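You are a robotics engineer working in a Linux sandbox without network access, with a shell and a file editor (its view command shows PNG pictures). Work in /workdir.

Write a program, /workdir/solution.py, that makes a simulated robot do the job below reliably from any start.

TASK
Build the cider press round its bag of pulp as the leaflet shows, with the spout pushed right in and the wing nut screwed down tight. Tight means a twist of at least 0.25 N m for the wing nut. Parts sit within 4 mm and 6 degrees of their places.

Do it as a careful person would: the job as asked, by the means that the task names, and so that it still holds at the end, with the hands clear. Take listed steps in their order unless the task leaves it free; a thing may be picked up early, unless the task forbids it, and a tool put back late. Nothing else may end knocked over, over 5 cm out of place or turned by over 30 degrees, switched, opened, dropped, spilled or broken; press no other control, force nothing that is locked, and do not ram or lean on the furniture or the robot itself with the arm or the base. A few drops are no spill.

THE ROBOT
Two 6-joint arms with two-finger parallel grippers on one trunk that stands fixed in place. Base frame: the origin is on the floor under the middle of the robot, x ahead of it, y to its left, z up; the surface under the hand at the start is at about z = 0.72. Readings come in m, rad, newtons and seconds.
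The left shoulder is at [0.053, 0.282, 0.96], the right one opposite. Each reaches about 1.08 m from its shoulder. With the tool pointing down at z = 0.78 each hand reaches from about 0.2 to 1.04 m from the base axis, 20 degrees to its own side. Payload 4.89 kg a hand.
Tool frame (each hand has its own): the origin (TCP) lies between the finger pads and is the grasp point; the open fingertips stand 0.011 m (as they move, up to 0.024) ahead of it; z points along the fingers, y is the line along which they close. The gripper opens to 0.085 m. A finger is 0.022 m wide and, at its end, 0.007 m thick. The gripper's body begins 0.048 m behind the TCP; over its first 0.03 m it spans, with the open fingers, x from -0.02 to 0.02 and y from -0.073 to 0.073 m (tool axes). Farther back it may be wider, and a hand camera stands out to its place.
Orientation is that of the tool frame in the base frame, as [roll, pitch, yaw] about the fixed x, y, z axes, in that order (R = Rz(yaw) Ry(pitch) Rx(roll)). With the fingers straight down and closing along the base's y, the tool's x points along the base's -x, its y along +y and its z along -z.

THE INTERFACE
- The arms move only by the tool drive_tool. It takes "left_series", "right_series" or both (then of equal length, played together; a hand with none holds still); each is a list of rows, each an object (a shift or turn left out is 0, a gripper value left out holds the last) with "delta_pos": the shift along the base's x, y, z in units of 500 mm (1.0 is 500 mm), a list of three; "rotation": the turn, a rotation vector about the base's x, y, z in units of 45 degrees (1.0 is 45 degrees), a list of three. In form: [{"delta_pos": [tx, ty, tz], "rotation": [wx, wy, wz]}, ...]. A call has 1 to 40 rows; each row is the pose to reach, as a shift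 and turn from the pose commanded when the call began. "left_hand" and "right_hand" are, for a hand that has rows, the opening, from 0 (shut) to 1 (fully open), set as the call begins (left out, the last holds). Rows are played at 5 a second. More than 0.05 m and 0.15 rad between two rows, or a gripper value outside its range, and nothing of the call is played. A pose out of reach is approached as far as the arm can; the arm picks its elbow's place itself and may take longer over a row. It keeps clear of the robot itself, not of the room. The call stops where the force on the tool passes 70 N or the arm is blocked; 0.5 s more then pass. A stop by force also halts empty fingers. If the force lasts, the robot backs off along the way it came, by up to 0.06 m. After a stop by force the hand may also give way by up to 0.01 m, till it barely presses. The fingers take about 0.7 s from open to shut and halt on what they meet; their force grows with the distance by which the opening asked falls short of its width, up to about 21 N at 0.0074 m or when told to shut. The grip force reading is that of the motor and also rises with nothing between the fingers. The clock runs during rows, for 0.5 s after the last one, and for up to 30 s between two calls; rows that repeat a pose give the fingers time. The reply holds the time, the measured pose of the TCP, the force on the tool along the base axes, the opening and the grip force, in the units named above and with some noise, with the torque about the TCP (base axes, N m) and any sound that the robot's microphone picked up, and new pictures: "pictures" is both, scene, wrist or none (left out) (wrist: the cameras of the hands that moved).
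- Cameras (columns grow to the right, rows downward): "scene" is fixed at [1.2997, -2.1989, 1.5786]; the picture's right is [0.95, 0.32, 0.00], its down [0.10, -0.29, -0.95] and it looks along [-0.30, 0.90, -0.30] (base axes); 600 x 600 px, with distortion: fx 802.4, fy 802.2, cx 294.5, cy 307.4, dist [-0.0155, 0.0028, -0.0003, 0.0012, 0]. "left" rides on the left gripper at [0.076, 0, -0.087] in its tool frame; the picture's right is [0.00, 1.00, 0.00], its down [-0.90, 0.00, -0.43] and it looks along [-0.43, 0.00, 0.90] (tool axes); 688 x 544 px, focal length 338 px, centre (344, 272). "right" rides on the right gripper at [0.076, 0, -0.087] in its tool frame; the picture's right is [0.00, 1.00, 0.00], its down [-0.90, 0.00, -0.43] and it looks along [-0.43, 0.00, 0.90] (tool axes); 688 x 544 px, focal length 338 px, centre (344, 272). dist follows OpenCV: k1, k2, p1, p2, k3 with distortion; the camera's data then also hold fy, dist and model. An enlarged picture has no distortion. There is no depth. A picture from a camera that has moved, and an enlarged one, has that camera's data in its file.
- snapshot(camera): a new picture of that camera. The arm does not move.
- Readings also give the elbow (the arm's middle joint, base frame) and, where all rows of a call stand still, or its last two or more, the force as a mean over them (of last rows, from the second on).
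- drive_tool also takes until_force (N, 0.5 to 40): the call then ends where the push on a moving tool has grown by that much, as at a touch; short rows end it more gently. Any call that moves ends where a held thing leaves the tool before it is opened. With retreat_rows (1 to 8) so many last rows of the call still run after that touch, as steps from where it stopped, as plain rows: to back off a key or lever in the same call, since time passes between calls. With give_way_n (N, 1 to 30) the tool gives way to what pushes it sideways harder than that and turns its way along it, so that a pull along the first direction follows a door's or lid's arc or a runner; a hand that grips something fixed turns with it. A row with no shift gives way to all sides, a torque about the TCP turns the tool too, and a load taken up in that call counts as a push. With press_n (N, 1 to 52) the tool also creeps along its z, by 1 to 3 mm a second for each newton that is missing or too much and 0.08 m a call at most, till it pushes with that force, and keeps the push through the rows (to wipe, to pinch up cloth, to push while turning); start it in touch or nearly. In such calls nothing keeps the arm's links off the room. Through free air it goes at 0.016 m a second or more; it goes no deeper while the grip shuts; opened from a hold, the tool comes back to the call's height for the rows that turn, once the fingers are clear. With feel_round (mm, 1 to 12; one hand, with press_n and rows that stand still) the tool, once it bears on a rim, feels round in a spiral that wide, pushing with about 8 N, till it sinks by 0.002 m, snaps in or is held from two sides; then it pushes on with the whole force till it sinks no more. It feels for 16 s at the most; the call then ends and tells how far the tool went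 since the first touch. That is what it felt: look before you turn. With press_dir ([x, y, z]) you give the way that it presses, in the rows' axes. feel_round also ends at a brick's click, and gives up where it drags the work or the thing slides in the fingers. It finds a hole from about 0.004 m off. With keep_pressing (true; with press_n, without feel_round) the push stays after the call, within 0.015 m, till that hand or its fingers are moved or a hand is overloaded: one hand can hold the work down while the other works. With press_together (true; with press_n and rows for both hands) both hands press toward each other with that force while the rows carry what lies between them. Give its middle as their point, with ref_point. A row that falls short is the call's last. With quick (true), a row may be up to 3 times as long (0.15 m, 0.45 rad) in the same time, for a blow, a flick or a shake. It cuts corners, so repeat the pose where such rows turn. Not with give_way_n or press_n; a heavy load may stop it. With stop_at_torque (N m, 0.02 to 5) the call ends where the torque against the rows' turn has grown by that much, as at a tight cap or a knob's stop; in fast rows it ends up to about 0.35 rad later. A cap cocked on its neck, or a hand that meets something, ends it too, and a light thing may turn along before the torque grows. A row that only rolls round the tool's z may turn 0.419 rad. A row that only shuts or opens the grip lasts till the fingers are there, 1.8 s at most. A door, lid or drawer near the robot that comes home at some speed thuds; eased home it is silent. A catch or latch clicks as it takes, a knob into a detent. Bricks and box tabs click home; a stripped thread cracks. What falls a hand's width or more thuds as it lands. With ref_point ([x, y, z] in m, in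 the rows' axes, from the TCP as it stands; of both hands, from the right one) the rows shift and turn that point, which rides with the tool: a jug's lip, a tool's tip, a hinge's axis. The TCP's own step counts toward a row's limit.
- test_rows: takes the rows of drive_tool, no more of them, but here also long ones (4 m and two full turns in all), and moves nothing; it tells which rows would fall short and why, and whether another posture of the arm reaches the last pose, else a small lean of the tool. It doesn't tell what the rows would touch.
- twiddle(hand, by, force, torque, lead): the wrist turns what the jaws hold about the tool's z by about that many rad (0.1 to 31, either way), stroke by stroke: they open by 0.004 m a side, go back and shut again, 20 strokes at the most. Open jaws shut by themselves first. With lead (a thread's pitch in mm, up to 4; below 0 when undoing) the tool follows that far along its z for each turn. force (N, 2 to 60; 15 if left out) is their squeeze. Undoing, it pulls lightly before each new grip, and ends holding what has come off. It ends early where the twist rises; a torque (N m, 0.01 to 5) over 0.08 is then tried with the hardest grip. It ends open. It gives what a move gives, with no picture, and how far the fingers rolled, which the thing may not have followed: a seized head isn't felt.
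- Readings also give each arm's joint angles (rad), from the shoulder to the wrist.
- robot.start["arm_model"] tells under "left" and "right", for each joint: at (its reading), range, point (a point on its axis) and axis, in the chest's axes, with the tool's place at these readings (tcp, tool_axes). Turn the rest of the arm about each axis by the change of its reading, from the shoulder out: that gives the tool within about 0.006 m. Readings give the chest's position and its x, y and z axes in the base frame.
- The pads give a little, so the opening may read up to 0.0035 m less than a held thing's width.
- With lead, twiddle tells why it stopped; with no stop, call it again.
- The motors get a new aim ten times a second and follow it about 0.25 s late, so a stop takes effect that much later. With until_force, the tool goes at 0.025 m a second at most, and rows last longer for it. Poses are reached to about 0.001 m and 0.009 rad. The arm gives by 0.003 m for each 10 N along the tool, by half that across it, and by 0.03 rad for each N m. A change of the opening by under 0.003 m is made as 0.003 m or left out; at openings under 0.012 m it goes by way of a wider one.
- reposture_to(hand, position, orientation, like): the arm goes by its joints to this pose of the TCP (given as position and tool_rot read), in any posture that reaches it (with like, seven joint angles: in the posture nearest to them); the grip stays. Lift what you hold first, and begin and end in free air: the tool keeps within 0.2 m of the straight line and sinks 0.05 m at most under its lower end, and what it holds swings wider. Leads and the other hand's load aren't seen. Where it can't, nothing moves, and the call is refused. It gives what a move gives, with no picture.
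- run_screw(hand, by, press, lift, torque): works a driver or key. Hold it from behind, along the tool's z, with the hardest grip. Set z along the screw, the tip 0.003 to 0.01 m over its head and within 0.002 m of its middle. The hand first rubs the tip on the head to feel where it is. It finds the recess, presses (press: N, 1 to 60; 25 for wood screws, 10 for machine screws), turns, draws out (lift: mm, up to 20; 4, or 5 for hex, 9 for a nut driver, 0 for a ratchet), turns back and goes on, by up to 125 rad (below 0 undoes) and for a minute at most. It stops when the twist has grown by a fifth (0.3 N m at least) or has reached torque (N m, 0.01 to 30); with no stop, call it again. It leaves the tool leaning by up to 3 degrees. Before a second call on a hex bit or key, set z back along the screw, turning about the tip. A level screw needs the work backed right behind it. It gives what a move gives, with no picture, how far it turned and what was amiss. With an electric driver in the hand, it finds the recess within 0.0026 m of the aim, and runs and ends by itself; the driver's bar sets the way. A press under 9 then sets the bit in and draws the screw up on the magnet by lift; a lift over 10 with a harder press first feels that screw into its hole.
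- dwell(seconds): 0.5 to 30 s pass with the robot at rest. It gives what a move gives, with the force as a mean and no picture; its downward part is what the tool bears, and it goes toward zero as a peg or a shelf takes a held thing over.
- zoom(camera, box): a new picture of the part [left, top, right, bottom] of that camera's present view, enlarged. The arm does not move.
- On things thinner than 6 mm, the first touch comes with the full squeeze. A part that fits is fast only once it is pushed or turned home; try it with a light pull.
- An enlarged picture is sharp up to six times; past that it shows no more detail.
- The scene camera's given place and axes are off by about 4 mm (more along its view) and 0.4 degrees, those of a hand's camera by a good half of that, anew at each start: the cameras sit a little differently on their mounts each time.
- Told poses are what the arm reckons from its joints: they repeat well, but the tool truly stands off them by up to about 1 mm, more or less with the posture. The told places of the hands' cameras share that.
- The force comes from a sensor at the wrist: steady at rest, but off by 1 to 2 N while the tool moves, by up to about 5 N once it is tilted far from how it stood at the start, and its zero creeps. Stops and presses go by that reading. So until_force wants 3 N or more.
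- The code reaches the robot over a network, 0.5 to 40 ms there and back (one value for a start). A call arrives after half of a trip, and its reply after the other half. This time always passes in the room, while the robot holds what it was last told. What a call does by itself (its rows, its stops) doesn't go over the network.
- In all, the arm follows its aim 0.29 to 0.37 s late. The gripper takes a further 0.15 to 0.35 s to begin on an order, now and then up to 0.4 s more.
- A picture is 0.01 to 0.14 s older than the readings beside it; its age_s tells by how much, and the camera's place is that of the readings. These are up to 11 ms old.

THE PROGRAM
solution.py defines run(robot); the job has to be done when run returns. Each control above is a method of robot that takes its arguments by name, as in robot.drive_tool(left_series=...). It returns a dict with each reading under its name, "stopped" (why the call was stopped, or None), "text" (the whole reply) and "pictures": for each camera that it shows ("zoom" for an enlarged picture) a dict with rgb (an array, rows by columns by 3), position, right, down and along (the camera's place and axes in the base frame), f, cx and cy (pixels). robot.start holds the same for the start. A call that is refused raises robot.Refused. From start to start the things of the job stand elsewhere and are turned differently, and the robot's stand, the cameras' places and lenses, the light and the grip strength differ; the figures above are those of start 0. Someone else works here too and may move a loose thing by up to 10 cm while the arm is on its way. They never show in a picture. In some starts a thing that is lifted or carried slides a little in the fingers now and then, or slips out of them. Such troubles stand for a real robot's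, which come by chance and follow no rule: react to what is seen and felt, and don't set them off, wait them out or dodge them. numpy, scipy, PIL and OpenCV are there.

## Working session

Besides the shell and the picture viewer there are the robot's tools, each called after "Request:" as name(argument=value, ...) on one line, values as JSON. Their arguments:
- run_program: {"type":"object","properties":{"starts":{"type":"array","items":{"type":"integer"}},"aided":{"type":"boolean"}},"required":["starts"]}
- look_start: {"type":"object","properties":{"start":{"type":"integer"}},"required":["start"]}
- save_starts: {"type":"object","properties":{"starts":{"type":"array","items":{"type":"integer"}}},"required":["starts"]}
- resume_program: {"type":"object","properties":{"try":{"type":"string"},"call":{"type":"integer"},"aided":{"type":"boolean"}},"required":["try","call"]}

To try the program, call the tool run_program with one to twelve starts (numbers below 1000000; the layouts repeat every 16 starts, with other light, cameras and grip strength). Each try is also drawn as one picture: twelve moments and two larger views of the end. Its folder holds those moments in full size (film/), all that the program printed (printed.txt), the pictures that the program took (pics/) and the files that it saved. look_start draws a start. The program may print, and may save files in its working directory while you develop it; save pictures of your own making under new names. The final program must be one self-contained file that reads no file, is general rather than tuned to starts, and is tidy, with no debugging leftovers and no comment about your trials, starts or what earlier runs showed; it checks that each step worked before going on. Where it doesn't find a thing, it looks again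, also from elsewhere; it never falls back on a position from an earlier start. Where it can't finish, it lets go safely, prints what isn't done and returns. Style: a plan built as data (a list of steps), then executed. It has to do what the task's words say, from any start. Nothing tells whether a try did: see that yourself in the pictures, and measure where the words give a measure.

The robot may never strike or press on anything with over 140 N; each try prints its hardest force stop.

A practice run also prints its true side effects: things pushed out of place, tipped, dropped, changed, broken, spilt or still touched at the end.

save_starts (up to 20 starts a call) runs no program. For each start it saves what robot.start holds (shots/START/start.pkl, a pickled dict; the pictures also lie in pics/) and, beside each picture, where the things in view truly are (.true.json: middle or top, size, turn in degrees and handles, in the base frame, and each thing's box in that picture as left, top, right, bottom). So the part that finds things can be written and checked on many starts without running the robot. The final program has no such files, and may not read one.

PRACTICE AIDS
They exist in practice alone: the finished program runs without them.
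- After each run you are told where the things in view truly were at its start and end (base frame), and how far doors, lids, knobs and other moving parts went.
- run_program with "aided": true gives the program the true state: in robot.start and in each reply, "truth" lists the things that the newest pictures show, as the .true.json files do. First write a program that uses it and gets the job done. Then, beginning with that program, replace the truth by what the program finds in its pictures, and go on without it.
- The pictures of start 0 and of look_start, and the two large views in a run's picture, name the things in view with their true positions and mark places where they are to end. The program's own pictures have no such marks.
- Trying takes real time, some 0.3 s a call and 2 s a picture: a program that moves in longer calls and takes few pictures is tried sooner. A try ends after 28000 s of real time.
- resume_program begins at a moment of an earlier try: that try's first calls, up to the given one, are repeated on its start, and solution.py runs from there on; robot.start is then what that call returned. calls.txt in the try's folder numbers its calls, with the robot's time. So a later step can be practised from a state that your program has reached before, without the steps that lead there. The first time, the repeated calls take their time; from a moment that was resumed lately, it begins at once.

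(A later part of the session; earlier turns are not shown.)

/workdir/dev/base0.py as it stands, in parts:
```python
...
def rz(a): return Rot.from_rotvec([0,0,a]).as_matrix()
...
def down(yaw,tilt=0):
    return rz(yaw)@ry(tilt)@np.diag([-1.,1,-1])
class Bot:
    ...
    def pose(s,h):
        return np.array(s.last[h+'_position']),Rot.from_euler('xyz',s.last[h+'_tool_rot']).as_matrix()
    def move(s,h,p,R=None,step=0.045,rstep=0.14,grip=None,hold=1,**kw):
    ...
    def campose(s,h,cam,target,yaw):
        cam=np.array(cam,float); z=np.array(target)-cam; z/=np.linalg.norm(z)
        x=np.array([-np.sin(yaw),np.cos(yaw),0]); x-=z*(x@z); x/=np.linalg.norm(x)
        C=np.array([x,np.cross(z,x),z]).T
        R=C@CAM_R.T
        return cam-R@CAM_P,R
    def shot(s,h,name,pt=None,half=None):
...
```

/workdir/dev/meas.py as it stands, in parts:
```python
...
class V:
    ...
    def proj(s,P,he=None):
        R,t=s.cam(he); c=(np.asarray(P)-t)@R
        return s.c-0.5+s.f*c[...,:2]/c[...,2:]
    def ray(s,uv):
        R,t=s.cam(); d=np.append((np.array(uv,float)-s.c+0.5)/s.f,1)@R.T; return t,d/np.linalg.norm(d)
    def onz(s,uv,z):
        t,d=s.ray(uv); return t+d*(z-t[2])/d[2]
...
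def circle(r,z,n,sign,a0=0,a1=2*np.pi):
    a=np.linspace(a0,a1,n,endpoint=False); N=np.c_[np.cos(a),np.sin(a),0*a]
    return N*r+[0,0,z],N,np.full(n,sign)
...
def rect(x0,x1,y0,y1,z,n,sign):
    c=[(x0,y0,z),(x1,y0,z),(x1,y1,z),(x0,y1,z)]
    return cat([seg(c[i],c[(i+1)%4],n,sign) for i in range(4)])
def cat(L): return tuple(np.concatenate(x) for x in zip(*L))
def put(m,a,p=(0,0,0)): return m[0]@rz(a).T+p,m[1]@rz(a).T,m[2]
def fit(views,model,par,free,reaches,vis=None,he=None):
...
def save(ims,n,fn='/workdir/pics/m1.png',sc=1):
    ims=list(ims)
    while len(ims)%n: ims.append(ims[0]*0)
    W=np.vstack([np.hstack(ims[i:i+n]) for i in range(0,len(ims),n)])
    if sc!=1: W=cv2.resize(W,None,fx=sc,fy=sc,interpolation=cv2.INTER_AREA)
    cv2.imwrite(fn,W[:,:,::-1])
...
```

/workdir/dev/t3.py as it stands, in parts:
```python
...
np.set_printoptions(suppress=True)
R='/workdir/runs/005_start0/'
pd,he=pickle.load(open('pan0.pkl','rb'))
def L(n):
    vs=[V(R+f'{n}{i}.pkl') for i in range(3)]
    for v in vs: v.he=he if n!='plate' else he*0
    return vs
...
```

View /workdir/pics/m1.png

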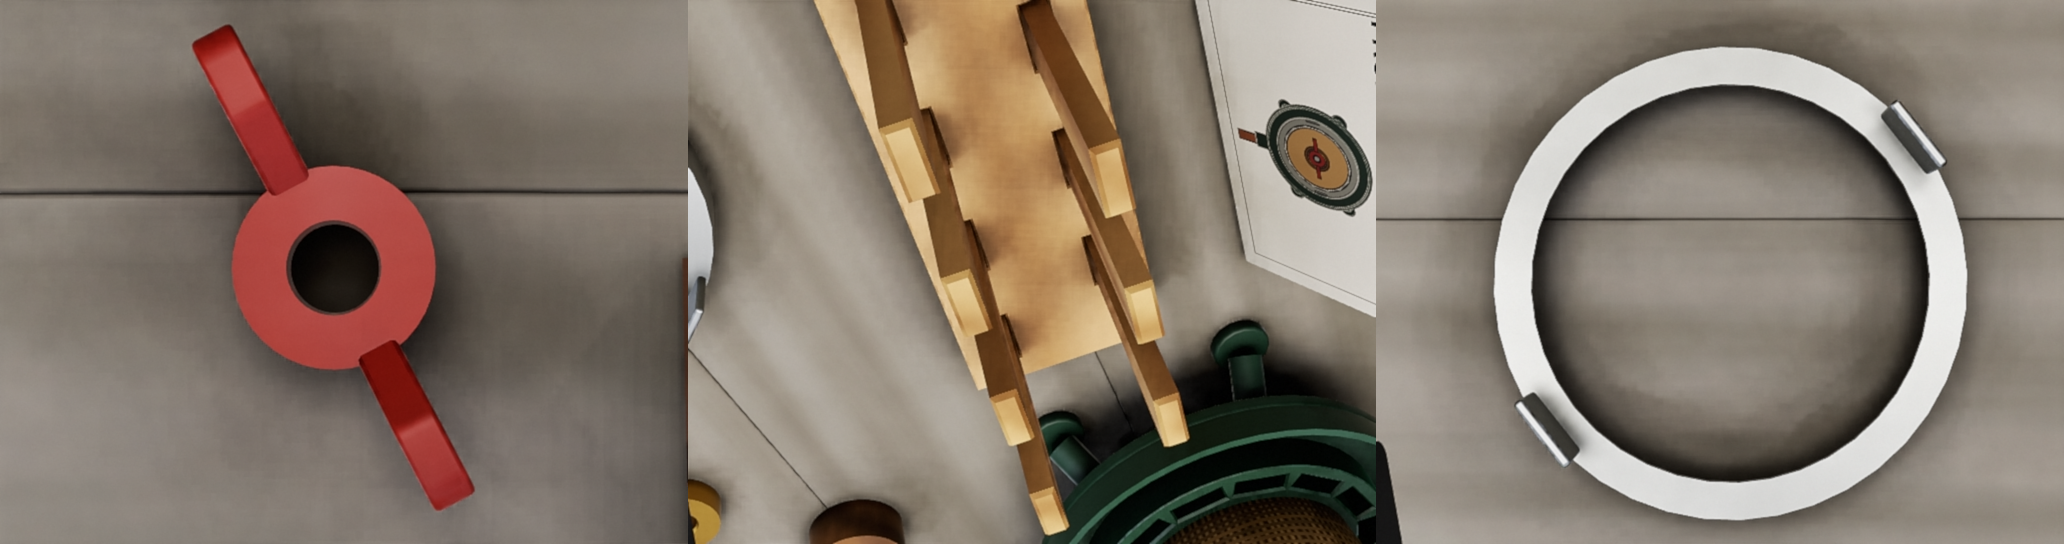

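```bash
cd /workdir/dev; cat > lay.py <<'EOF'
import json,numpy as np
def layout(s):
    t={}
    for c in ['scene','left','right']:
        for th in json.load(open(f'/workdir/shots/{s%16}/pics/000_{c}.true.json'))['things']:
            t[(th['name'],tuple(th['centre']))]=th
    T=list(t.values()); p=[x for x in T if x['name']=='press pan'][0]; a=np.radians(p['yaw']-90)
    ax=np.array(p['centre'][:2])-0.0128*np.array([np.cos(a),np.sin(a)])
    return ax,a,[(np.array(x['centre'][:2]),np.radians(x['yaw'])) for x in T if x['name']=='oak stave'],[x for x in T if x['name']=='basket hoop'][0]
if __name__=='__main__':
  for s in range(16):
    ax,a,st,h=layout(s); u=np.array([np.cos(a),np.sin(a)]); v=np.array([-u[1],u[0]])
    L=sorted([(np.linalg.norm(c-ax-0.18*u),(c-ax)@u,(c-ax)@v,np.degrees(y-a)%180) for c,y in st])[:2]
    print(s,ax.round(3),round(np.degrees(a)),'dL %.3f dR %.3f'%(np.linalg.norm(ax-[.06,.42]),np.linalg.norm(ax-[.06,-.42])),'min stave-pan %.3f'%min(np.linalg.norm(c-ax) for c,y in st),np.round(L,3).tolist() if L[0][0]<0.16 else '')
EOF
python3 lay.py
cat > e4.py <<'EOF'
def run(robot):
    b=Bot(robot)
    q=np.array([0.62,-0.2,1.1])
    b.move('left',[0.5,0.3,1.2])
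    b.move('right',q,down(np.pi/2))
    p,R=b.campose('left',q+[0,0.40,0.07],q+[0,0,0.05],-np.pi/2)
    b.move('left',[0.55,0.3,1.2],down(-np.pi/2))
    r=b.move('left',p,R,hold=3); print(p,r['left_position'])
    for w in (0.085,0.046,0.02):
        r=b.move('right',q,down(-np.pi/2*0+np.pi/2),grip=w,hold=5); print(r['right_width'],r['right_position'],r['right_tool_rot'])
        b.shot('left',f'g{int(w*1000)}',q+[0,0,0.06],0.11)
    r=b.move('right',q,down(0),hold=5); print(r['right_position'],r['right_tool_rot'])
    b.shot('left','side',q+[0,0,0.06],0.11)
    # hoop by its tab
    c=np.array([0.7003,-0.4254,0]); a=np.radians(-52); t=c-0.079*rz(a)[:,0]
    b.move('right',t+[0,0,1.0],down(a+np.pi/2))
    b.move('right',t+[0,0,0.80],down(a+np.pi/2),hold=3); b.shot('right','pre')
    b.move('right',t+[0,0,0.766],down(a+np.pi/2),until_force=5)
    r=b.move('right',t+[0,0,0.766],down(a+np.pi/2),grip=0,hold=5); print(r['text'])
    r=b.move('right',t+[0,0,0.85],down(a+np.pi/2),step=0.02,hold=5); print(r['right_ft_force'],r['right_moment'],r['right_width'])
    b.shot('right','held')
    b.move('right',t+[0,0,1.05],down(a+np.pi/2),step=0.03,hold=2)
    r=b.move('right',[0.62,-0.12,1.25],down(0),step=0.03,hold=5); print(r['right_ft_force'],r['right_moment'],r['right_width'])
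    b.shot('left','hoopside',[0.62,-0.2,1.23],0.09)
    r=b.move('right',[0.62,-0.12,1.25],Rot.from_rotvec([0.8,0,0]).as_matrix()@down(0),step=0.03,hold=5); print(r['right_position'],r['right_tool_rot'])
    b.shot('left','hoopunder',[0.62,-0.16,1.19],0.1)
    b.shot('left','hoopunder2',[0.62,-0.21,1.125],0.025)
    b.shot('left','hoopunder3',[0.62+0.08,-0.16,1.18],0.025)
EOF
cat base0.py e4.py > ../solution.py
```

```text
0 [ 0.475 -0.077] 5 dL 0.648 dR 0.539 min stave-pan 0.193 
1 [ 0.565 -0.142] -15 dL 0.755 dR 0.576 min stave-pan 0.220 
2 [ 0.443 -0.083] -94 dL 0.632 dR 0.510 min stave-pan 0.237 
3 [ 0.539 -0.144] -179 dL 0.740 dR 0.553 min stave-pan 0.192 
4 [ 0.49  -0.176] 17 dL 0.735 dR 0.494 min stave-pan 0.238 
5 [ 0.509 -0.192] -177 dL 0.759 dR 0.503 min stave-pan 0.221 
6 [ 0.552 -0.146] 0 dL 0.750 dR 0.563 min stave-pan 0.166 
7 [ 0.58  -0.157] -164 dL 0.777 dR 0.583 min stave-pan 0.223 
8 [ 0.52  -0.132] 12 dL 0.719 dR 0.543 min stave-pan 0.209 
9 [ 0.493 -0.158] -200 dL 0.723 dR 0.506 min stave-pan 0.238 
10 [ 0.41 -0.08] 2 dL 0.611 dR 0.488 min stave-pan 0.227 
11 [0.426 0.008] -108 dL 0.551 dR 0.563 min stave-pan 0.231 
12 [ 0.677 -0.111] -12 dL 0.815 dR 0.690 min stave-pan 0.244 
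13 [ 0.676 -0.187] 14 dL 0.865 dR 0.658 min stave-pan 0.236 
14 [ 0.466 -0.091] -184 dL 0.652 dR 0.522 min stave-pan 0.244 
15 [ 0.684 -0.16 ] -88 dL 0.852 dR 0.676 min stave-pan 0.204 [[0.043, 0.223, -0.002, 87.0], [0.057, 0.197, 0.055, 87.0]]
```

Request:
run_program(starts=[0])

```text
start 0: the program ran to its end; ended at 44 s after 26 calls; force stops 0; side effects: cpress hoop is still touched; picture: runs/006_start0/film.png
truly, at the start (base frame, m): press pan middle [0.488, -0.076, 0.84], turned 95.0 degrees; oak stave middle [0.517, -0.447, 0.79], turned 174.0 degrees; oak stave middle [0.523, -0.39, 0.79], turned 174.0 degrees; oak stave middle [0.53, -0.332, 0.79], turned 174.0 degrees; oak stave middle [0.536, -0.274, 0.79], turned 174.0 degrees; oak stave middle [0.464, -0.412, 0.79], turned 174.0 degrees; oak stave middle [0.471, -0.355, 0.79], turned 174.0 degrees; oak stave middle [0.477, -0.297, 0.79], turned 174.0 degrees; oak stave middle [0.523, 0.11, 0.79], turned -177.0 degrees; oak stave middle [0.52, 0.167, 0.79], turned -177.0 degrees; oak stave middle [0.517, 0.225, 0.79], turned -177.0 degrees; oak stave middle [0.514, 0.283, 0.79], turned -177.0 degrees; oak stave middle [0.466, 0.136, 0.79], turned -177.0 degrees; oak stave middle [0.463, 0.193, 0.79], turned -177.0 degrees; oak stave middle [0.46, 0.251, 0.79], turned -177.0 degrees; basket hoop middle [0.699, -0.425, 0.741], turned -52.0 degrees
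truly, at the end (base frame, m): press pan middle [0.488, -0.076, 0.84], turned 95.0 degrees; oak stave middle [0.517, -0.447, 0.79], turned 174.0 degrees; oak stave middle [0.523, -0.39, 0.79], turned 174.0 degrees; oak stave middle [0.53, -0.332, 0.79], turned 174.0 degrees; oak stave middle [0.536, -0.274, 0.79], turned 174.0 degrees; oak stave middle [0.464, -0.412, 0.79], turned 174.0 degrees; oak stave middle [0.471, -0.355, 0.79], turned 174.0 degrees; oak stave middle [0.477, -0.297, 0.79], turned 174.0 degrees; oak stave middle [0.523, 0.11, 0.79], turned -177.0 degrees; oak stave middle [0.52, 0.167, 0.79], turned -177.0 degrees; oak stave middle [0.517, 0.225, 0.79], turned -177.0 degrees; oak stave middle [0.514, 0.283, 0.79], turned -177.0 degrees; oak stave middle [0.466, 0.136, 0.79], turned -177.0 degrees; oak stave middle [0.463, 0.193, 0.79], turned -177.0 degrees; oak stave middle [0.46, 0.251, 0.79], turned -177.0 degrees; basket hoop middle [0.619, -0.158, 1.173], turned -90.0 degrees
[0.62       0.08727783 1.19530419] [0.6196, 0.0876, 1.1952]
0.0853 [0.6205, -0.2003, 1.1001] [-3.141, 0.002, -1.573]
0.0459 [0.6206, -0.2003, 1.1001] [-3.141, 0.002, -1.573]
0.0201 [0.6192, -0.1998, 1.1005] [-3.14, -0.007, -1.564]
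[0.6199, -0.1995, 1.0995] [3.142, -0.002, -3.14]
time_s: 30.4
left_position: [0.6196, 0.0876, 1.1952]
left_tool_rot: [3.14, 1.072, 1.571]
left_ft_force: [1.9, -4.1, 1.0]
left_mean force: [1.97, -4.32, 1.13]
left_moment: [0.49, 0.07, -0.2]
left_width: 0.0853
left_finger_force: 0.1
left_joint angles: [-0.026, 0.164, 0.0, 1.571, 1.691, 0.499, -1.621]
left_elbow: [0.129, 0.415, 1.3789]
right_position: [0.6518, -0.3631, 0.7657]
right_tool_rot: [-3.14, 0.004, -2.48]
right_ft_force: [-0.5, 1.0, 0.2]
right_mean force: [-0.54, 1.12, 0.19]
right_moment: [-0.04, 0.03, 0.05]
right_width: 0.0041
right_finger_force: 17.9
right_joint angles: [-0.133, 0.585, 0.0, 1.887, 2.475, 1.569, -0.794]
right_elbow: [0.2931, -0.4442, 1.3151]
right joints allow a turn about the tool's z of: [3.84, -2.269]
chest position: [0.0001, -0.0001, 0.9601]
chest axes: [[1.0, 0.0, 0.0], [0.0, 1.0, 0.0], [0.0, 0.0, 1.0]]
[-0.2, 0.0, -4.0] [0.24, 0.17, 0.0] 0.0041
[-0.3, 0.0, -3.8] [0.3, -0.08, 0.02] 0.0041
[0.6199, -0.1199, 1.2503] [2.342, 0.003, -3.14]
```

```bash
cd /workdir/dev; cat > t4.py <<'EOF'
from meas import *
R='/workdir/runs/006_start0/'
ims=[]
for n,ax in [('g85',0),('g20',0),('side',0)]:
    v=V(R+n+'.pkl'); im=v.rgb.copy()
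    for z in np.arange(-0.02,0.161,0.02):
        for x in np.arange(-0.12,0.121,0.02):
            u=v.proj(np.array([0.62+x,-0.2,1.1+z])); cv2.circle(im,(int(u[0]),int(u[1])),4 if abs(x)+abs(z)<1e-6 else 2,(255,0,0),-1)
    ims.append(im[::-1,::-1])
for n in ['hoopside','hoopunder','held']: ims.append(V(R+n+'.pkl').rgb[::-1,::-1] if n!='held' else V(R+n+'.pkl').rgb)
save(ims,3,sc=0.9)
EOF
python3 t4.py
```

```text
(no output)
```

View /workdir/pics/m1.png

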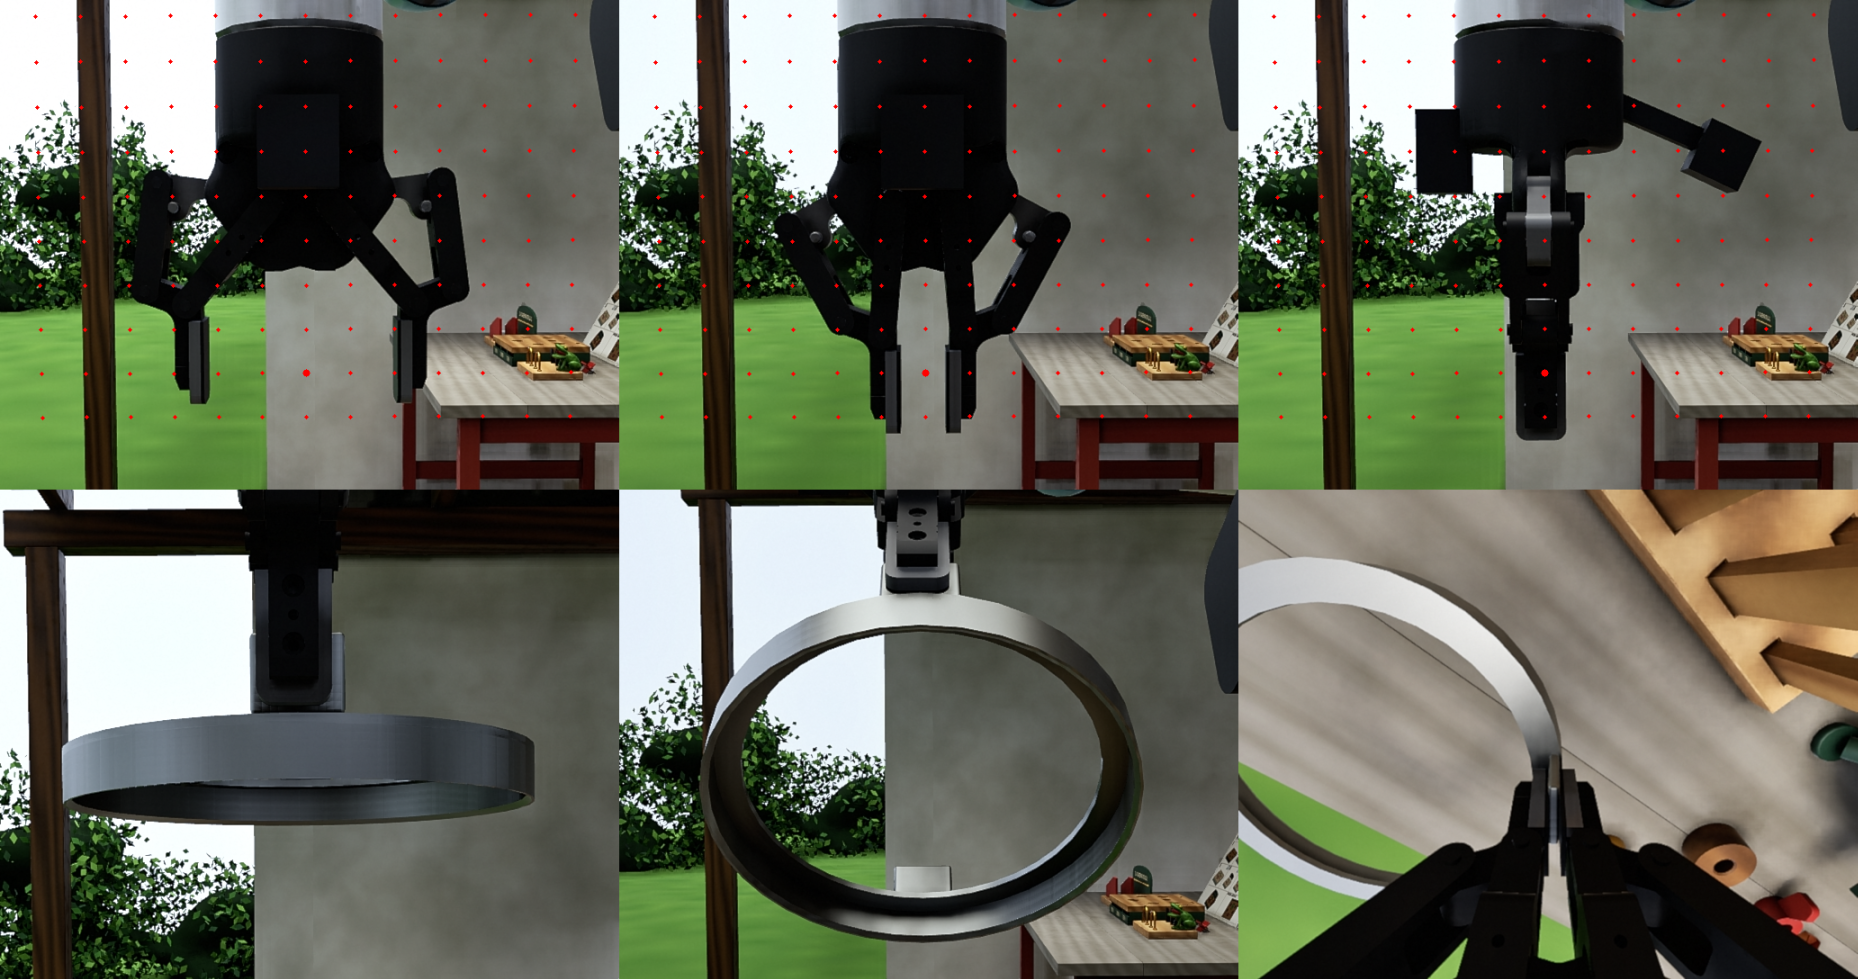

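```bash
cd /workdir/dev; cat > e5.py <<'EOF'
def run(robot):
    np.set_printoptions(suppress=True,linewidth=200)
    b=Bot(robot); h='right'
    b.move('left',[0.45,0.4,1.15])
    b.move(h,[0.62,-0.1,1.05],down(0),hold=2)
    def raw(d,w=(0,0,0),n=1,hold=0,**kw):
        rows=[{'delta_pos':list(np.array(d)*k/n/0.5),'rotation':list(np.array(w)*k/n/(np.pi/4))} for k in list(range(1,n+1))+[n]*hold]
        t=b.last['time_s']; b.last=robot.drive_tool(right_series=rows,**kw); p,R=b.pose(h)
        return f"t {b.last['time_s']-t:.1f} p {(p*1000).round(1)} w {(Rot.from_matrix(R@down(0).T).as_rotvec()*1000).round(0)} f {b.last['right_ft_force']} {b.last['stopped']}"
    print(raw([0,0,0]))
    for d in [[.0004,0,0]]*4+[[-.0004,0,0]]*4+[[0,0,0]]*2: print(d,raw(d))
    for d in [[0,.05,0],[0,-.05,0],[0,0,-.05],[0,0,.05]]: print(d,raw(d,n=2)); print('   ',raw([0,0,0],hold=2))
    for w in [[0,0.004,0]]*3+[[0,-0.004,0]]*3: print(w,raw([0,0,0],w))
    # push the pan at its socket
    P=np.array([0.4762,-0.0776,0]); u=rz(0.0827)[:,0]; v=rz(0.0827)[:,1]
    b.move(h,P+0.165*u+[0,0,0.95],down(0.0827+np.pi/2),grip=0)
    b.move(h,P+0.165*u+[0,0,0.80],hold=2)
    print(raw(-0.03*u,n=15,until_force=5)); print(b.last['text'][:200])
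    print(raw([0,0,0],hold=2))
    for k in range(14): print(raw(-0.001*u,hold=1))
    raw(0.02*u); b.move(h,P+0.165*u+[0,0,0.95])
    # push the rack
    c=np.array([0.505,-0.36,0]); u=rz(-0.113)[:,0]
    b.move(h,c+0.085*u+[0,0,0.95],down(-0.113+np.pi/2)); b.move(h,c+0.085*u+[0,0,0.755],hold=2)
    print(raw(-0.04*u,n=15,until_force=4))
    for k in range(6): print(raw(-0.001*u,hold=1))
    raw(0.02*u); b.move(h,c+0.095*u+[0,0,0.95])
EOF
cat base0.py e5.py > ../solution.py
```

```text
(no output)
```

Request:
run_program(starts=[0])

```text
start 0: the program ran to its end; ended at 73 s after 58 calls; force stops 0; side effects: none; picture: runs/007_start0/film.png
truly, at the start (base frame, m): press pan middle [0.488, -0.076, 0.84], turned 95.0 degrees; oak stave middle [0.517, -0.447, 0.79], turned 174.0 degrees; oak stave middle [0.523, -0.39, 0.79], turned 174.0 degrees; oak stave middle [0.53, -0.332, 0.79], turned 174.0 degrees; oak stave middle [0.536, -0.274, 0.79], turned 174.0 degrees; oak stave middle [0.464, -0.412, 0.79], turned 174.0 degrees; oak stave middle [0.471, -0.355, 0.79], turned 174.0 degrees; oak stave middle [0.477, -0.297, 0.79], turned 174.0 degrees; oak stave middle [0.523, 0.11, 0.79], turned -177.0 degrees; oak stave middle [0.52, 0.167, 0.79], turned -177.0 degrees; oak stave middle [0.517, 0.225, 0.79], turned -177.0 degrees; oak stave middle [0.514, 0.283, 0.79], turned -177.0 degrees; oak stave middle [0.466, 0.136, 0.79], turned -177.0 degrees; oak stave middle [0.463, 0.193, 0.79], turned -177.0 degrees; oak stave middle [0.46, 0.251, 0.79], turned -177.0 degrees; basket hoop middle [0.699, -0.425, 0.741], turned -52.0 degrees
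truly, at the end (base frame, m): press pan middle [0.478, -0.077, 0.84], turned 95.0 degrees; oak stave middle [0.512, -0.447, 0.79], turned 174.0 degrees; oak stave middle [0.518, -0.389, 0.79], turned 174.0 degrees; oak stave middle [0.524, -0.331, 0.79], turned 174.0 degrees; oak stave middle [0.531, -0.274, 0.79], turned 173.0 degrees; oak stave middle [0.459, -0.412, 0.79], turned 174.0 degrees; oak stave middle [0.466, -0.354, 0.79], turned 174.0 degrees; oak stave middle [0.472, -0.296, 0.79], turned 173.0 degrees; oak stave middle [0.523, 0.11, 0.79], turned -177.0 degrees; oak stave middle [0.52, 0.167, 0.79], turned -177.0 degrees; oak stave middle [0.517, 0.225, 0.79], turned -177.0 degrees; oak stave middle [0.514, 0.283, 0.79], turned -177.0 degrees; oak stave middle [0.466, 0.136, 0.79], turned -177.0 degrees; oak stave middle [0.463, 0.193, 0.79], turned -177.0 degrees; oak stave middle [0.46, 0.251, 0.79], turned -177.0 degrees; basket hoop middle [0.699, -0.425, 0.741], turned -52.0 degrees
] t 0.9 p [ 620.  -100.2 1050.2] w [-4.  9.  1.] f [-0.4, -0.1, -0.3] None
[0, -0.004, 0] t 1.0 p [ 620.  -100.2 1050.1] w [-4.  9.  1.] f [-0.2, 0.3, -0.5] None
[0, -0.004, 0] t 0.8 p [ 619.9 -100.2 1050.1] w [-1.  0. -0.] f [-0.3, 0.3, -0.3] None
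t 2.4 p [627.4 -64.5 799.4] w [  -4.    4. 1650.] f [1.1, 0.2, 0.0] stopped in row 10 (right hand): the force on the tool changed by as much as was asked; the commanded pose now lies on the row's line, as far along as the tool got
time_s: 36.1
left_position: [0.4497, 0.3997, 1.1499]
left_tool_rot: [3.141, 0.0, 3.141]
left_ft_force: [0.0, -0.4, 0.3]
left_moment: [0.08, -0.04, -0.03]
left_width: 0.0853
left_finger_force: 0.0
left
t 1.3 p [627.4 -64.5 799.4] w [  -3.    5. 1650.] f [0.2, 0.3, -0.3] None
t 1.1 p [627.4 -64.5 799.5] w [  -4.    1. 1650.] f [2.6, 1.5, -0.6] None
t 1.1 p [627.3 -64.5 799.5] w [  -5.   -1. 1648.] f [5.9, 2.9, -1.3] None
t 1.2 p [627.3 -64.5 799.5] w [  -7.   -2. 1648.] f [9.0, 1.2, -2.0] None
t 1.1 p [627.3 -64.5 799.5] w [  -4.   -6. 1652.] f [12.4, 2.7, -2.9] None
t 1.1 p [625.9 -65.  799.7] w [  -3.   -7. 1653.] f [11.3, 2.0, -2.9] None
t 1.1 p [624.7 -65.4 799.9] w [  -2.   -8. 1653.] f [10.8, 1.5, -2.5] None
t 1.1 p [624.7 -65.4 799.9] w [  -2.   -8. 1653.] f [12.4, 2.3, -3.5] None
t 1.1 p [623.1 -65.2 800. ] w [  -5.   -9. 1650.] f [11.7, 1.0, -3.2] None
t 1.1 p [622.4 -65.7 800.2] w [  -5.   -9. 1650.] f [11.8, 1.9, -1.0] None
t 1.1 p [620.8 -65.5 800.2] w [  -5.   -9. 1650.] f [11.9, 0.9, -0.7] None
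t 1.1 p [620.  -65.8 800.2] w [  -5.   -9. 1650.] f [11.5, 1.8, -1.1] None
t 1.1 p [618.8 -65.7 800.1] w [  -5.   -9. 1650.] f [12.1, 1.5, -1.3] None
t 1.1 p [618.8 -65.7 800.1] w [  -5.   -9. 1650.] f [11.7, 2.0, -1.3] None
t 1.1 p [618.2 -66.1 800.2] w [  -6.  -10. 1648.] f [13.7, 0.1, -1.5] None
t 3.4 p [ 557.5 -365.9  755.6] w [   2.   -4. 1460.] f [0.0, 0.1, 0.0] stopped in row 15 (right hand): the force on the tool changed by as much as was asked; the commanded pose now lies on the row's line, as far along as the tool got
t 1.2 p [ 557.7 -365.9  755.6] w [   2.   -4. 1460.] f [-0.1, 0.1, 0.2] None
t 1.0 p [ 556.2 -366.5  754.7] w [   2.   -4. 1460.] f [0.4, 0.2, -0.2] None
t 1.2 p [ 555.6 -365.5  754.9] w [   1.   -7. 1460.] f [2.6, 1.3, -0.8] None
t 1.1 p [ 555.5 -365.5  754.9] w [   1.   -7. 1460.] f [2.7, 1.1, -0.3] None
t 1.1 p [ 554.5 -365.6  755.2] w [  -2.   -7. 1459.] f [3.3, -0.2, -0.1] None
t 1.1 p [ 553.6 -365.3  755.5] w [  -2.   -7. 1459.] f [3.3, -0.2, -0.5] None
```

```bash
cd /workdir; head -26 runs/007_start0/printed.txt | cut -c1-130
```

```text
t 0.9 p [ 619.8 -100.2 1049.7] w [0. 0. 0.] f [-0.1, -0.2, -0.3] None
[0.0004, 0, 0] t 0.9 p [ 619.8 -100.2 1049.6] w [0. 0. 0.] f [0.0, -0.3, 0.0] None
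[0.0004, 0, 0] t 0.9 p [ 620.8 -100.  1049.9] w [0. 0. 0.] f [0.2, -0.4, -0.3] None
[0.0004, 0, 0] t 0.9 p [ 620.8 -100.  1049.8] w [0. 0. 0.] f [0.3, -0.2, -0.3] None
[0.0004, 0, 0] t 0.9 p [ 620.8 -100.  1049.8] w [0. 0. 0.] f [0.0, -0.2, -0.2] None
[-0.0004, 0, 0] t 0.9 p [ 620.8 -100.  1049.8] w [0. 0. 0.] f [0.1, 0.0, 0.1] None
[-0.0004, 0, 0] t 0.9 p [ 620.8 -100.  1049.8] w [0. 0. 0.] f [0.0, -0.4, 0.1] None
[-0.0004, 0, 0] t 0.9 p [ 620.8 -100.  1049.8] w [0. 0. 0.] f [0.1, -0.4, -0.3] None
[-0.0004, 0, 0] t 0.9 p [ 619.8 -100.1 1049.7] w [0. 0. 0.] f [0.3, -0.1, -0.3] None
[0, 0, 0] t 0.9 p [ 619.8 -100.1 1049.7] w [0. 0. 0.] f [-0.2, -0.2, -0.1] None
[0, 0, 0] t 0.9 p [ 619.8 -100.1 1049.7] w [0. 0. 0.] f [-0.3, -0.2, -0.1] None
[0, 0.05, 0] t 1.1 p [ 620.   -50.1 1050.1] w [-2. -0.  0.] f [-0.2, 0.1, 0.1] None
    t 1.3 p [ 620.   -50.4 1050.2] w [0. 0. 0.] f [-0.2, 0.0, 0.2] None
[0, -0.05, 0] t 1.1 p [ 620.  -100.2 1049.9] w [2. 0. 0.] f [-0.4, 0.2, 0.0] None
    t 1.3 p [ 619.9  -99.9 1049.9] w [0. 0. 0.] f [-0.3, 0.4, 0.3] None
[0, 0, -0.05] t 1.1 p [ 619.9 -100.2  999.9] w [0. 0. 0.] f [-0.2, 0.1, 0.4] None
    t 1.3 p [ 619.8 -100.3 1000.1] w [0. 0. 0.] f [-0.4, 0.2, 0.3] None
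[0, 0, 0.05] t 1.1 p [ 619.9 -100.2 1050.1] w [ 0. -2.  0.] f [-0.1, 0.1, -0.5] None
    t 1.3 p [ 619.9 -100.2 1050.1] w [0. 0. 0.] f [-0.3, 0.1, -0.4] None
[0, 0.004, 0] t 0.9 p [ 619.9 -100.2 1050.1] w [0. 0. 0.] f [-0.3, 0.0, -0.6] None
[0, 0.004, 0] t 0.9 p [ 620.  -100.2 1050.2] w [-4.  9.  1.] f [0.1, 0.1, -0.6] None
[0, 0.004, 0] t 0.9 p [ 620.  -100.2 1050.1] w [-4.  9.  1.] f [-0.1, 0.2, -0.6] None
[0, -0.004, 0] t 0.9 p [ 620.  -100.2 1050.2] w [-4.  9.  1.] f [-0.4, -0.1, -0.3] None
[0, -0.004, 0] t 1.0 p [ 620.  -100.2 1050.1] w [-4.  9.  1.] f [-0.2, 0.3, -0.5] None
[0, -0.004, 0] t 0.8 p [ 619.9 -100.2 1050.1] w [-1.  0. -0.] f [-0.3, 0.3, -0.3] None
t 2.4 p [627.4 -64.5 799.4] w [  -4.    4. 1650.] f [1.1, 0.2, 0.0] stopped in row 10 (right hand): the force on the tool changed 
```

```bash
cd /workdir/dev; cat > t5.py <<'EOF'
from meas import *
from lay import layout
np.set_printoptions(suppress=True,linewidth=200)
R='/workdir/runs/005_start0/'
pd,he=pickle.load(open('pan0.pkl','rb'))
def L(n):
    vs=[V(R+f'{n}{i}.pkl') for i in range(3)]
    for v in vs: v.he=he if n!='plate' else he*0
    return vs
vs=L('rack')
S=np.array([[0.51809,-0.44774],[0.52409,-0.39012],[0.53104,-0.33267],[0.53697,-0.27509],[0.4652,-0.41266],[0.47168,-0.35517],[0.47812,-0.29763]])
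c=[vs[0].onz(u,0.742) for u in [(113,143),(626,199),(602,413),(89,355)]]
def rk(d): return put(rect(-d['t']/2,d['t']/2,-d['w']/2,d['w']/2,d['z'],30,0),d['a'],(d['x'],d['y'],0))
m=np.mean(c,0)
d=fit(vs[:1],rk,dict(x=m[0],y=m[1],z=0.742,a=-0.113,t=np.linalg.norm(c[1]-c[2]),w=np.linalg.norm(c[0]-c[1])),['x','y','a','t','w'],[0.003,0.002,0.001])
d=fit(vs,rk,d,['x','y','z','a','t','w'],[0.004,0.003,0.002,0.001])
print(((S-[d['x'],d['y']])@rz(d['a'])[:2,:2]).round(4))
vs=L('nut'); c=np.array([0.69045,-0.03735,0.72])
p=vs[0].onz((212,33),0.75); q=vs[0].onz((456,500),0.75); a=np.arctan2(*(q-p)[1::-1]); print(a,np.linalg.norm(q-p))
def onplane(v,uv,y):
    t,d=v.ray(uv); t=(t-c)@rz(a); d=d@rz(a); return (t+d*(y-t[1])/d[1]).round(4)
for uv in [(411,856),(483,908),(540,910),(585,886),(583,838),(440,801)]:
    uv=(uv[0],uv[1]-544); print(uv,onplane(vs[2],uv,0.0035),onplane(vs[2],uv,-0.0035))
print('wing width',np.linalg.norm(vs[0].onz((272,195),0.745)-vs[0].onz((307,176),0.745)))
vs=L('hoop')
def tabs(d): 
    t=rect(d['r']-d['t']/2,d['r']+d['t']/2,-d['w']/2,d['w']/2,d['z'],8,0)
    return put(cat([t,put(t,np.pi)]),d['a'],(0.70027,-0.42542,0))
fit(vs[:1],tabs,dict(r=0.079,t=0.005,w=0.028,z=0.762,a=np.radians(-52)),['r','t','w','a'],[0.002,0.001])
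vs=L('plate')
for v in vs: 
    v.he=np.zeros(6)
def pl(d): return put(cat([circle(d['ro'],d['z'],80,0),circle(d['ri'],d['z'],50,-1),circle(d['rd'],d['zd'],120,0)]),0,(d['x'],d['y'],0))
for v in vs: fit([v],pl,dict(x=0.70124,y=0.31216,z=0.752,ro=0.023,ri=0.0087,rd=0.0667,zd=0.732),['x','y','ro','ri','zd','rd'],[0.003,0.002,0.001])
v=V(R+'cal0.pkl'); v.he=he
z=np.arange(0.875,0.955,0.0002); u=v.proj(np.c_[0*z+pd['x']-0.007,0*z+pd['y'],z]); g=cv2.remap(v.g,u[:,:1].astype('f'),u[:,1:].astype('f'),1)[:,0].sum(1)
F=abs(np.fft.rfft(g-g.mean(),8192)); f=np.fft.rfftfreq(8192,0.0002); F[f<100]=0; print('pitch',1/f[F.argmax()])
EOF
python3 t5.py
```

```text
n 114 med 0.174 {'x': 0.49985, 'y': -0.3582, 'a': -0.11172, 't': 0.09723, 'w': 0.23227} None
n 249 med 0.292 {'x': 0.49966, 'y': -0.35829, 'z': 0.7476, 'a': -0.11205, 't': 0.09608, 'w': 0.22932} None
[[ 0.0283 -0.0868]
 [ 0.0278 -0.0289]
 [ 0.0283  0.029 ]
 [ 0.0278  0.0868]
 [-0.0282 -0.0579]
 [-0.0282 -0.    ]
 [-0.0282  0.0579]]
0.4788631701071965 0.09134820145115213
(411, 312) [0.0154 0.0035 0.0229] [ 0.0131 -0.0035  0.0143]
(483, 364) [0.0303 0.0035 0.0362] [ 0.0286 -0.0035  0.028 ]
(540, 366) [0.04   0.0035 0.036 ] [ 0.0387 -0.0035  0.0279]
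(585, 342) [0.0469 0.0035 0.0292] [ 0.0458 -0.0035  0.0208]
(583, 294) [0.0452 0.0035 0.0159] [ 0.044  -0.0035  0.007 ]
(440, 257) [0.0178 0.0035 0.0064] [ 0.0156 -0.0035 -0.0028]
wing width 0.007026807761087021
n 64 med 0.214 {'r': 0.07783, 't': 0.00572, 'w': 0.02645, 'a': -0.89928} None
n 214 med 0.109 {'x': 0.70127, 'y': 0.31217, 'ro': 0.0231, 'ri': 0.00869, 'zd': 0.73216, 'rd': 0.06665} None
n 220 med 0.226 {'x': 0.69879, 'y': 0.31117, 'ro': 0.02311, 'ri': 0.0087, 'zd': 0.73179, 'rd': 0.06681} None
n 240 med 0.148 {'x': 0.70417, 'y': 0.31066, 'ro': 0.02302, 'ri': 0.00863, 'zd': 0.7319, 'rd': 0.06649} None
pitch 0.009990243902439024
```

Request:
save_starts(starts=[16,17,18,19,20,21,22,23,24,25,26,27,28,29,30,31])

```text
shots/16: start.pkl, pics/000_scene.true.json, pics/000_right.true.json, pics/000_left.true.json
shots/17: start.pkl, pics/000_scene.true.json, pics/000_right.true.json, pics/000_left.true.json
shots/18: start.pkl, pics/000_scene.true.json, pics/000_right.true.json, pics/000_left.true.json
shots/19: start.pkl, pics/000_scene.true.json, pics/000_right.true.json, pics/000_left.true.json
shots/20: start.pkl, pics/000_scene.true.json, pics/000_right.true.json, pics/000_left.true.json
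shots/21: start.pkl, pics/000_scene.true.json, pics/000_right.true.json, pics/000_left.true.json
shots/22: start.pkl, pics/000_scene.true.json, pics/000_right.true.json, pics/000_left.true.json
shots/23: start.pkl, pics/000_scene.true.json, pics/000_right.true.json, pics/000_left.true.json
shots/24: start.pkl, pics/000_scene.true.json, pics/000_right.true.json, pics/000_left.true.json
shots/25: start.pkl, pics/000_scene.true.json, pics/000_right.true.json, pics/000_left.true.json
shots/26: start.pkl, pics/000_scene.true.json, pics/000_right.true.json, pics/000_left.true.json
shots/27: start.pkl, pics/000_scene.true.json, pics/000_right.true.json, pics/000_left.true.json
shots/28: start.pkl, pics/000_scene.true.json, pics/000_right.true.json, pics/000_left.true.json
shots/29: start.pkl, pics/000_scene.true.json, pics/000_right.true.json, pics/000_left.true.json
shots/30: start.pkl, pics/000_scene.true.json, pics/000_right.true.json, pics/000_left.true.json
shots/31: start.pkl, pics/000_scene.true.json, pics/000_right.true.json, pics/000_left.true.json
```

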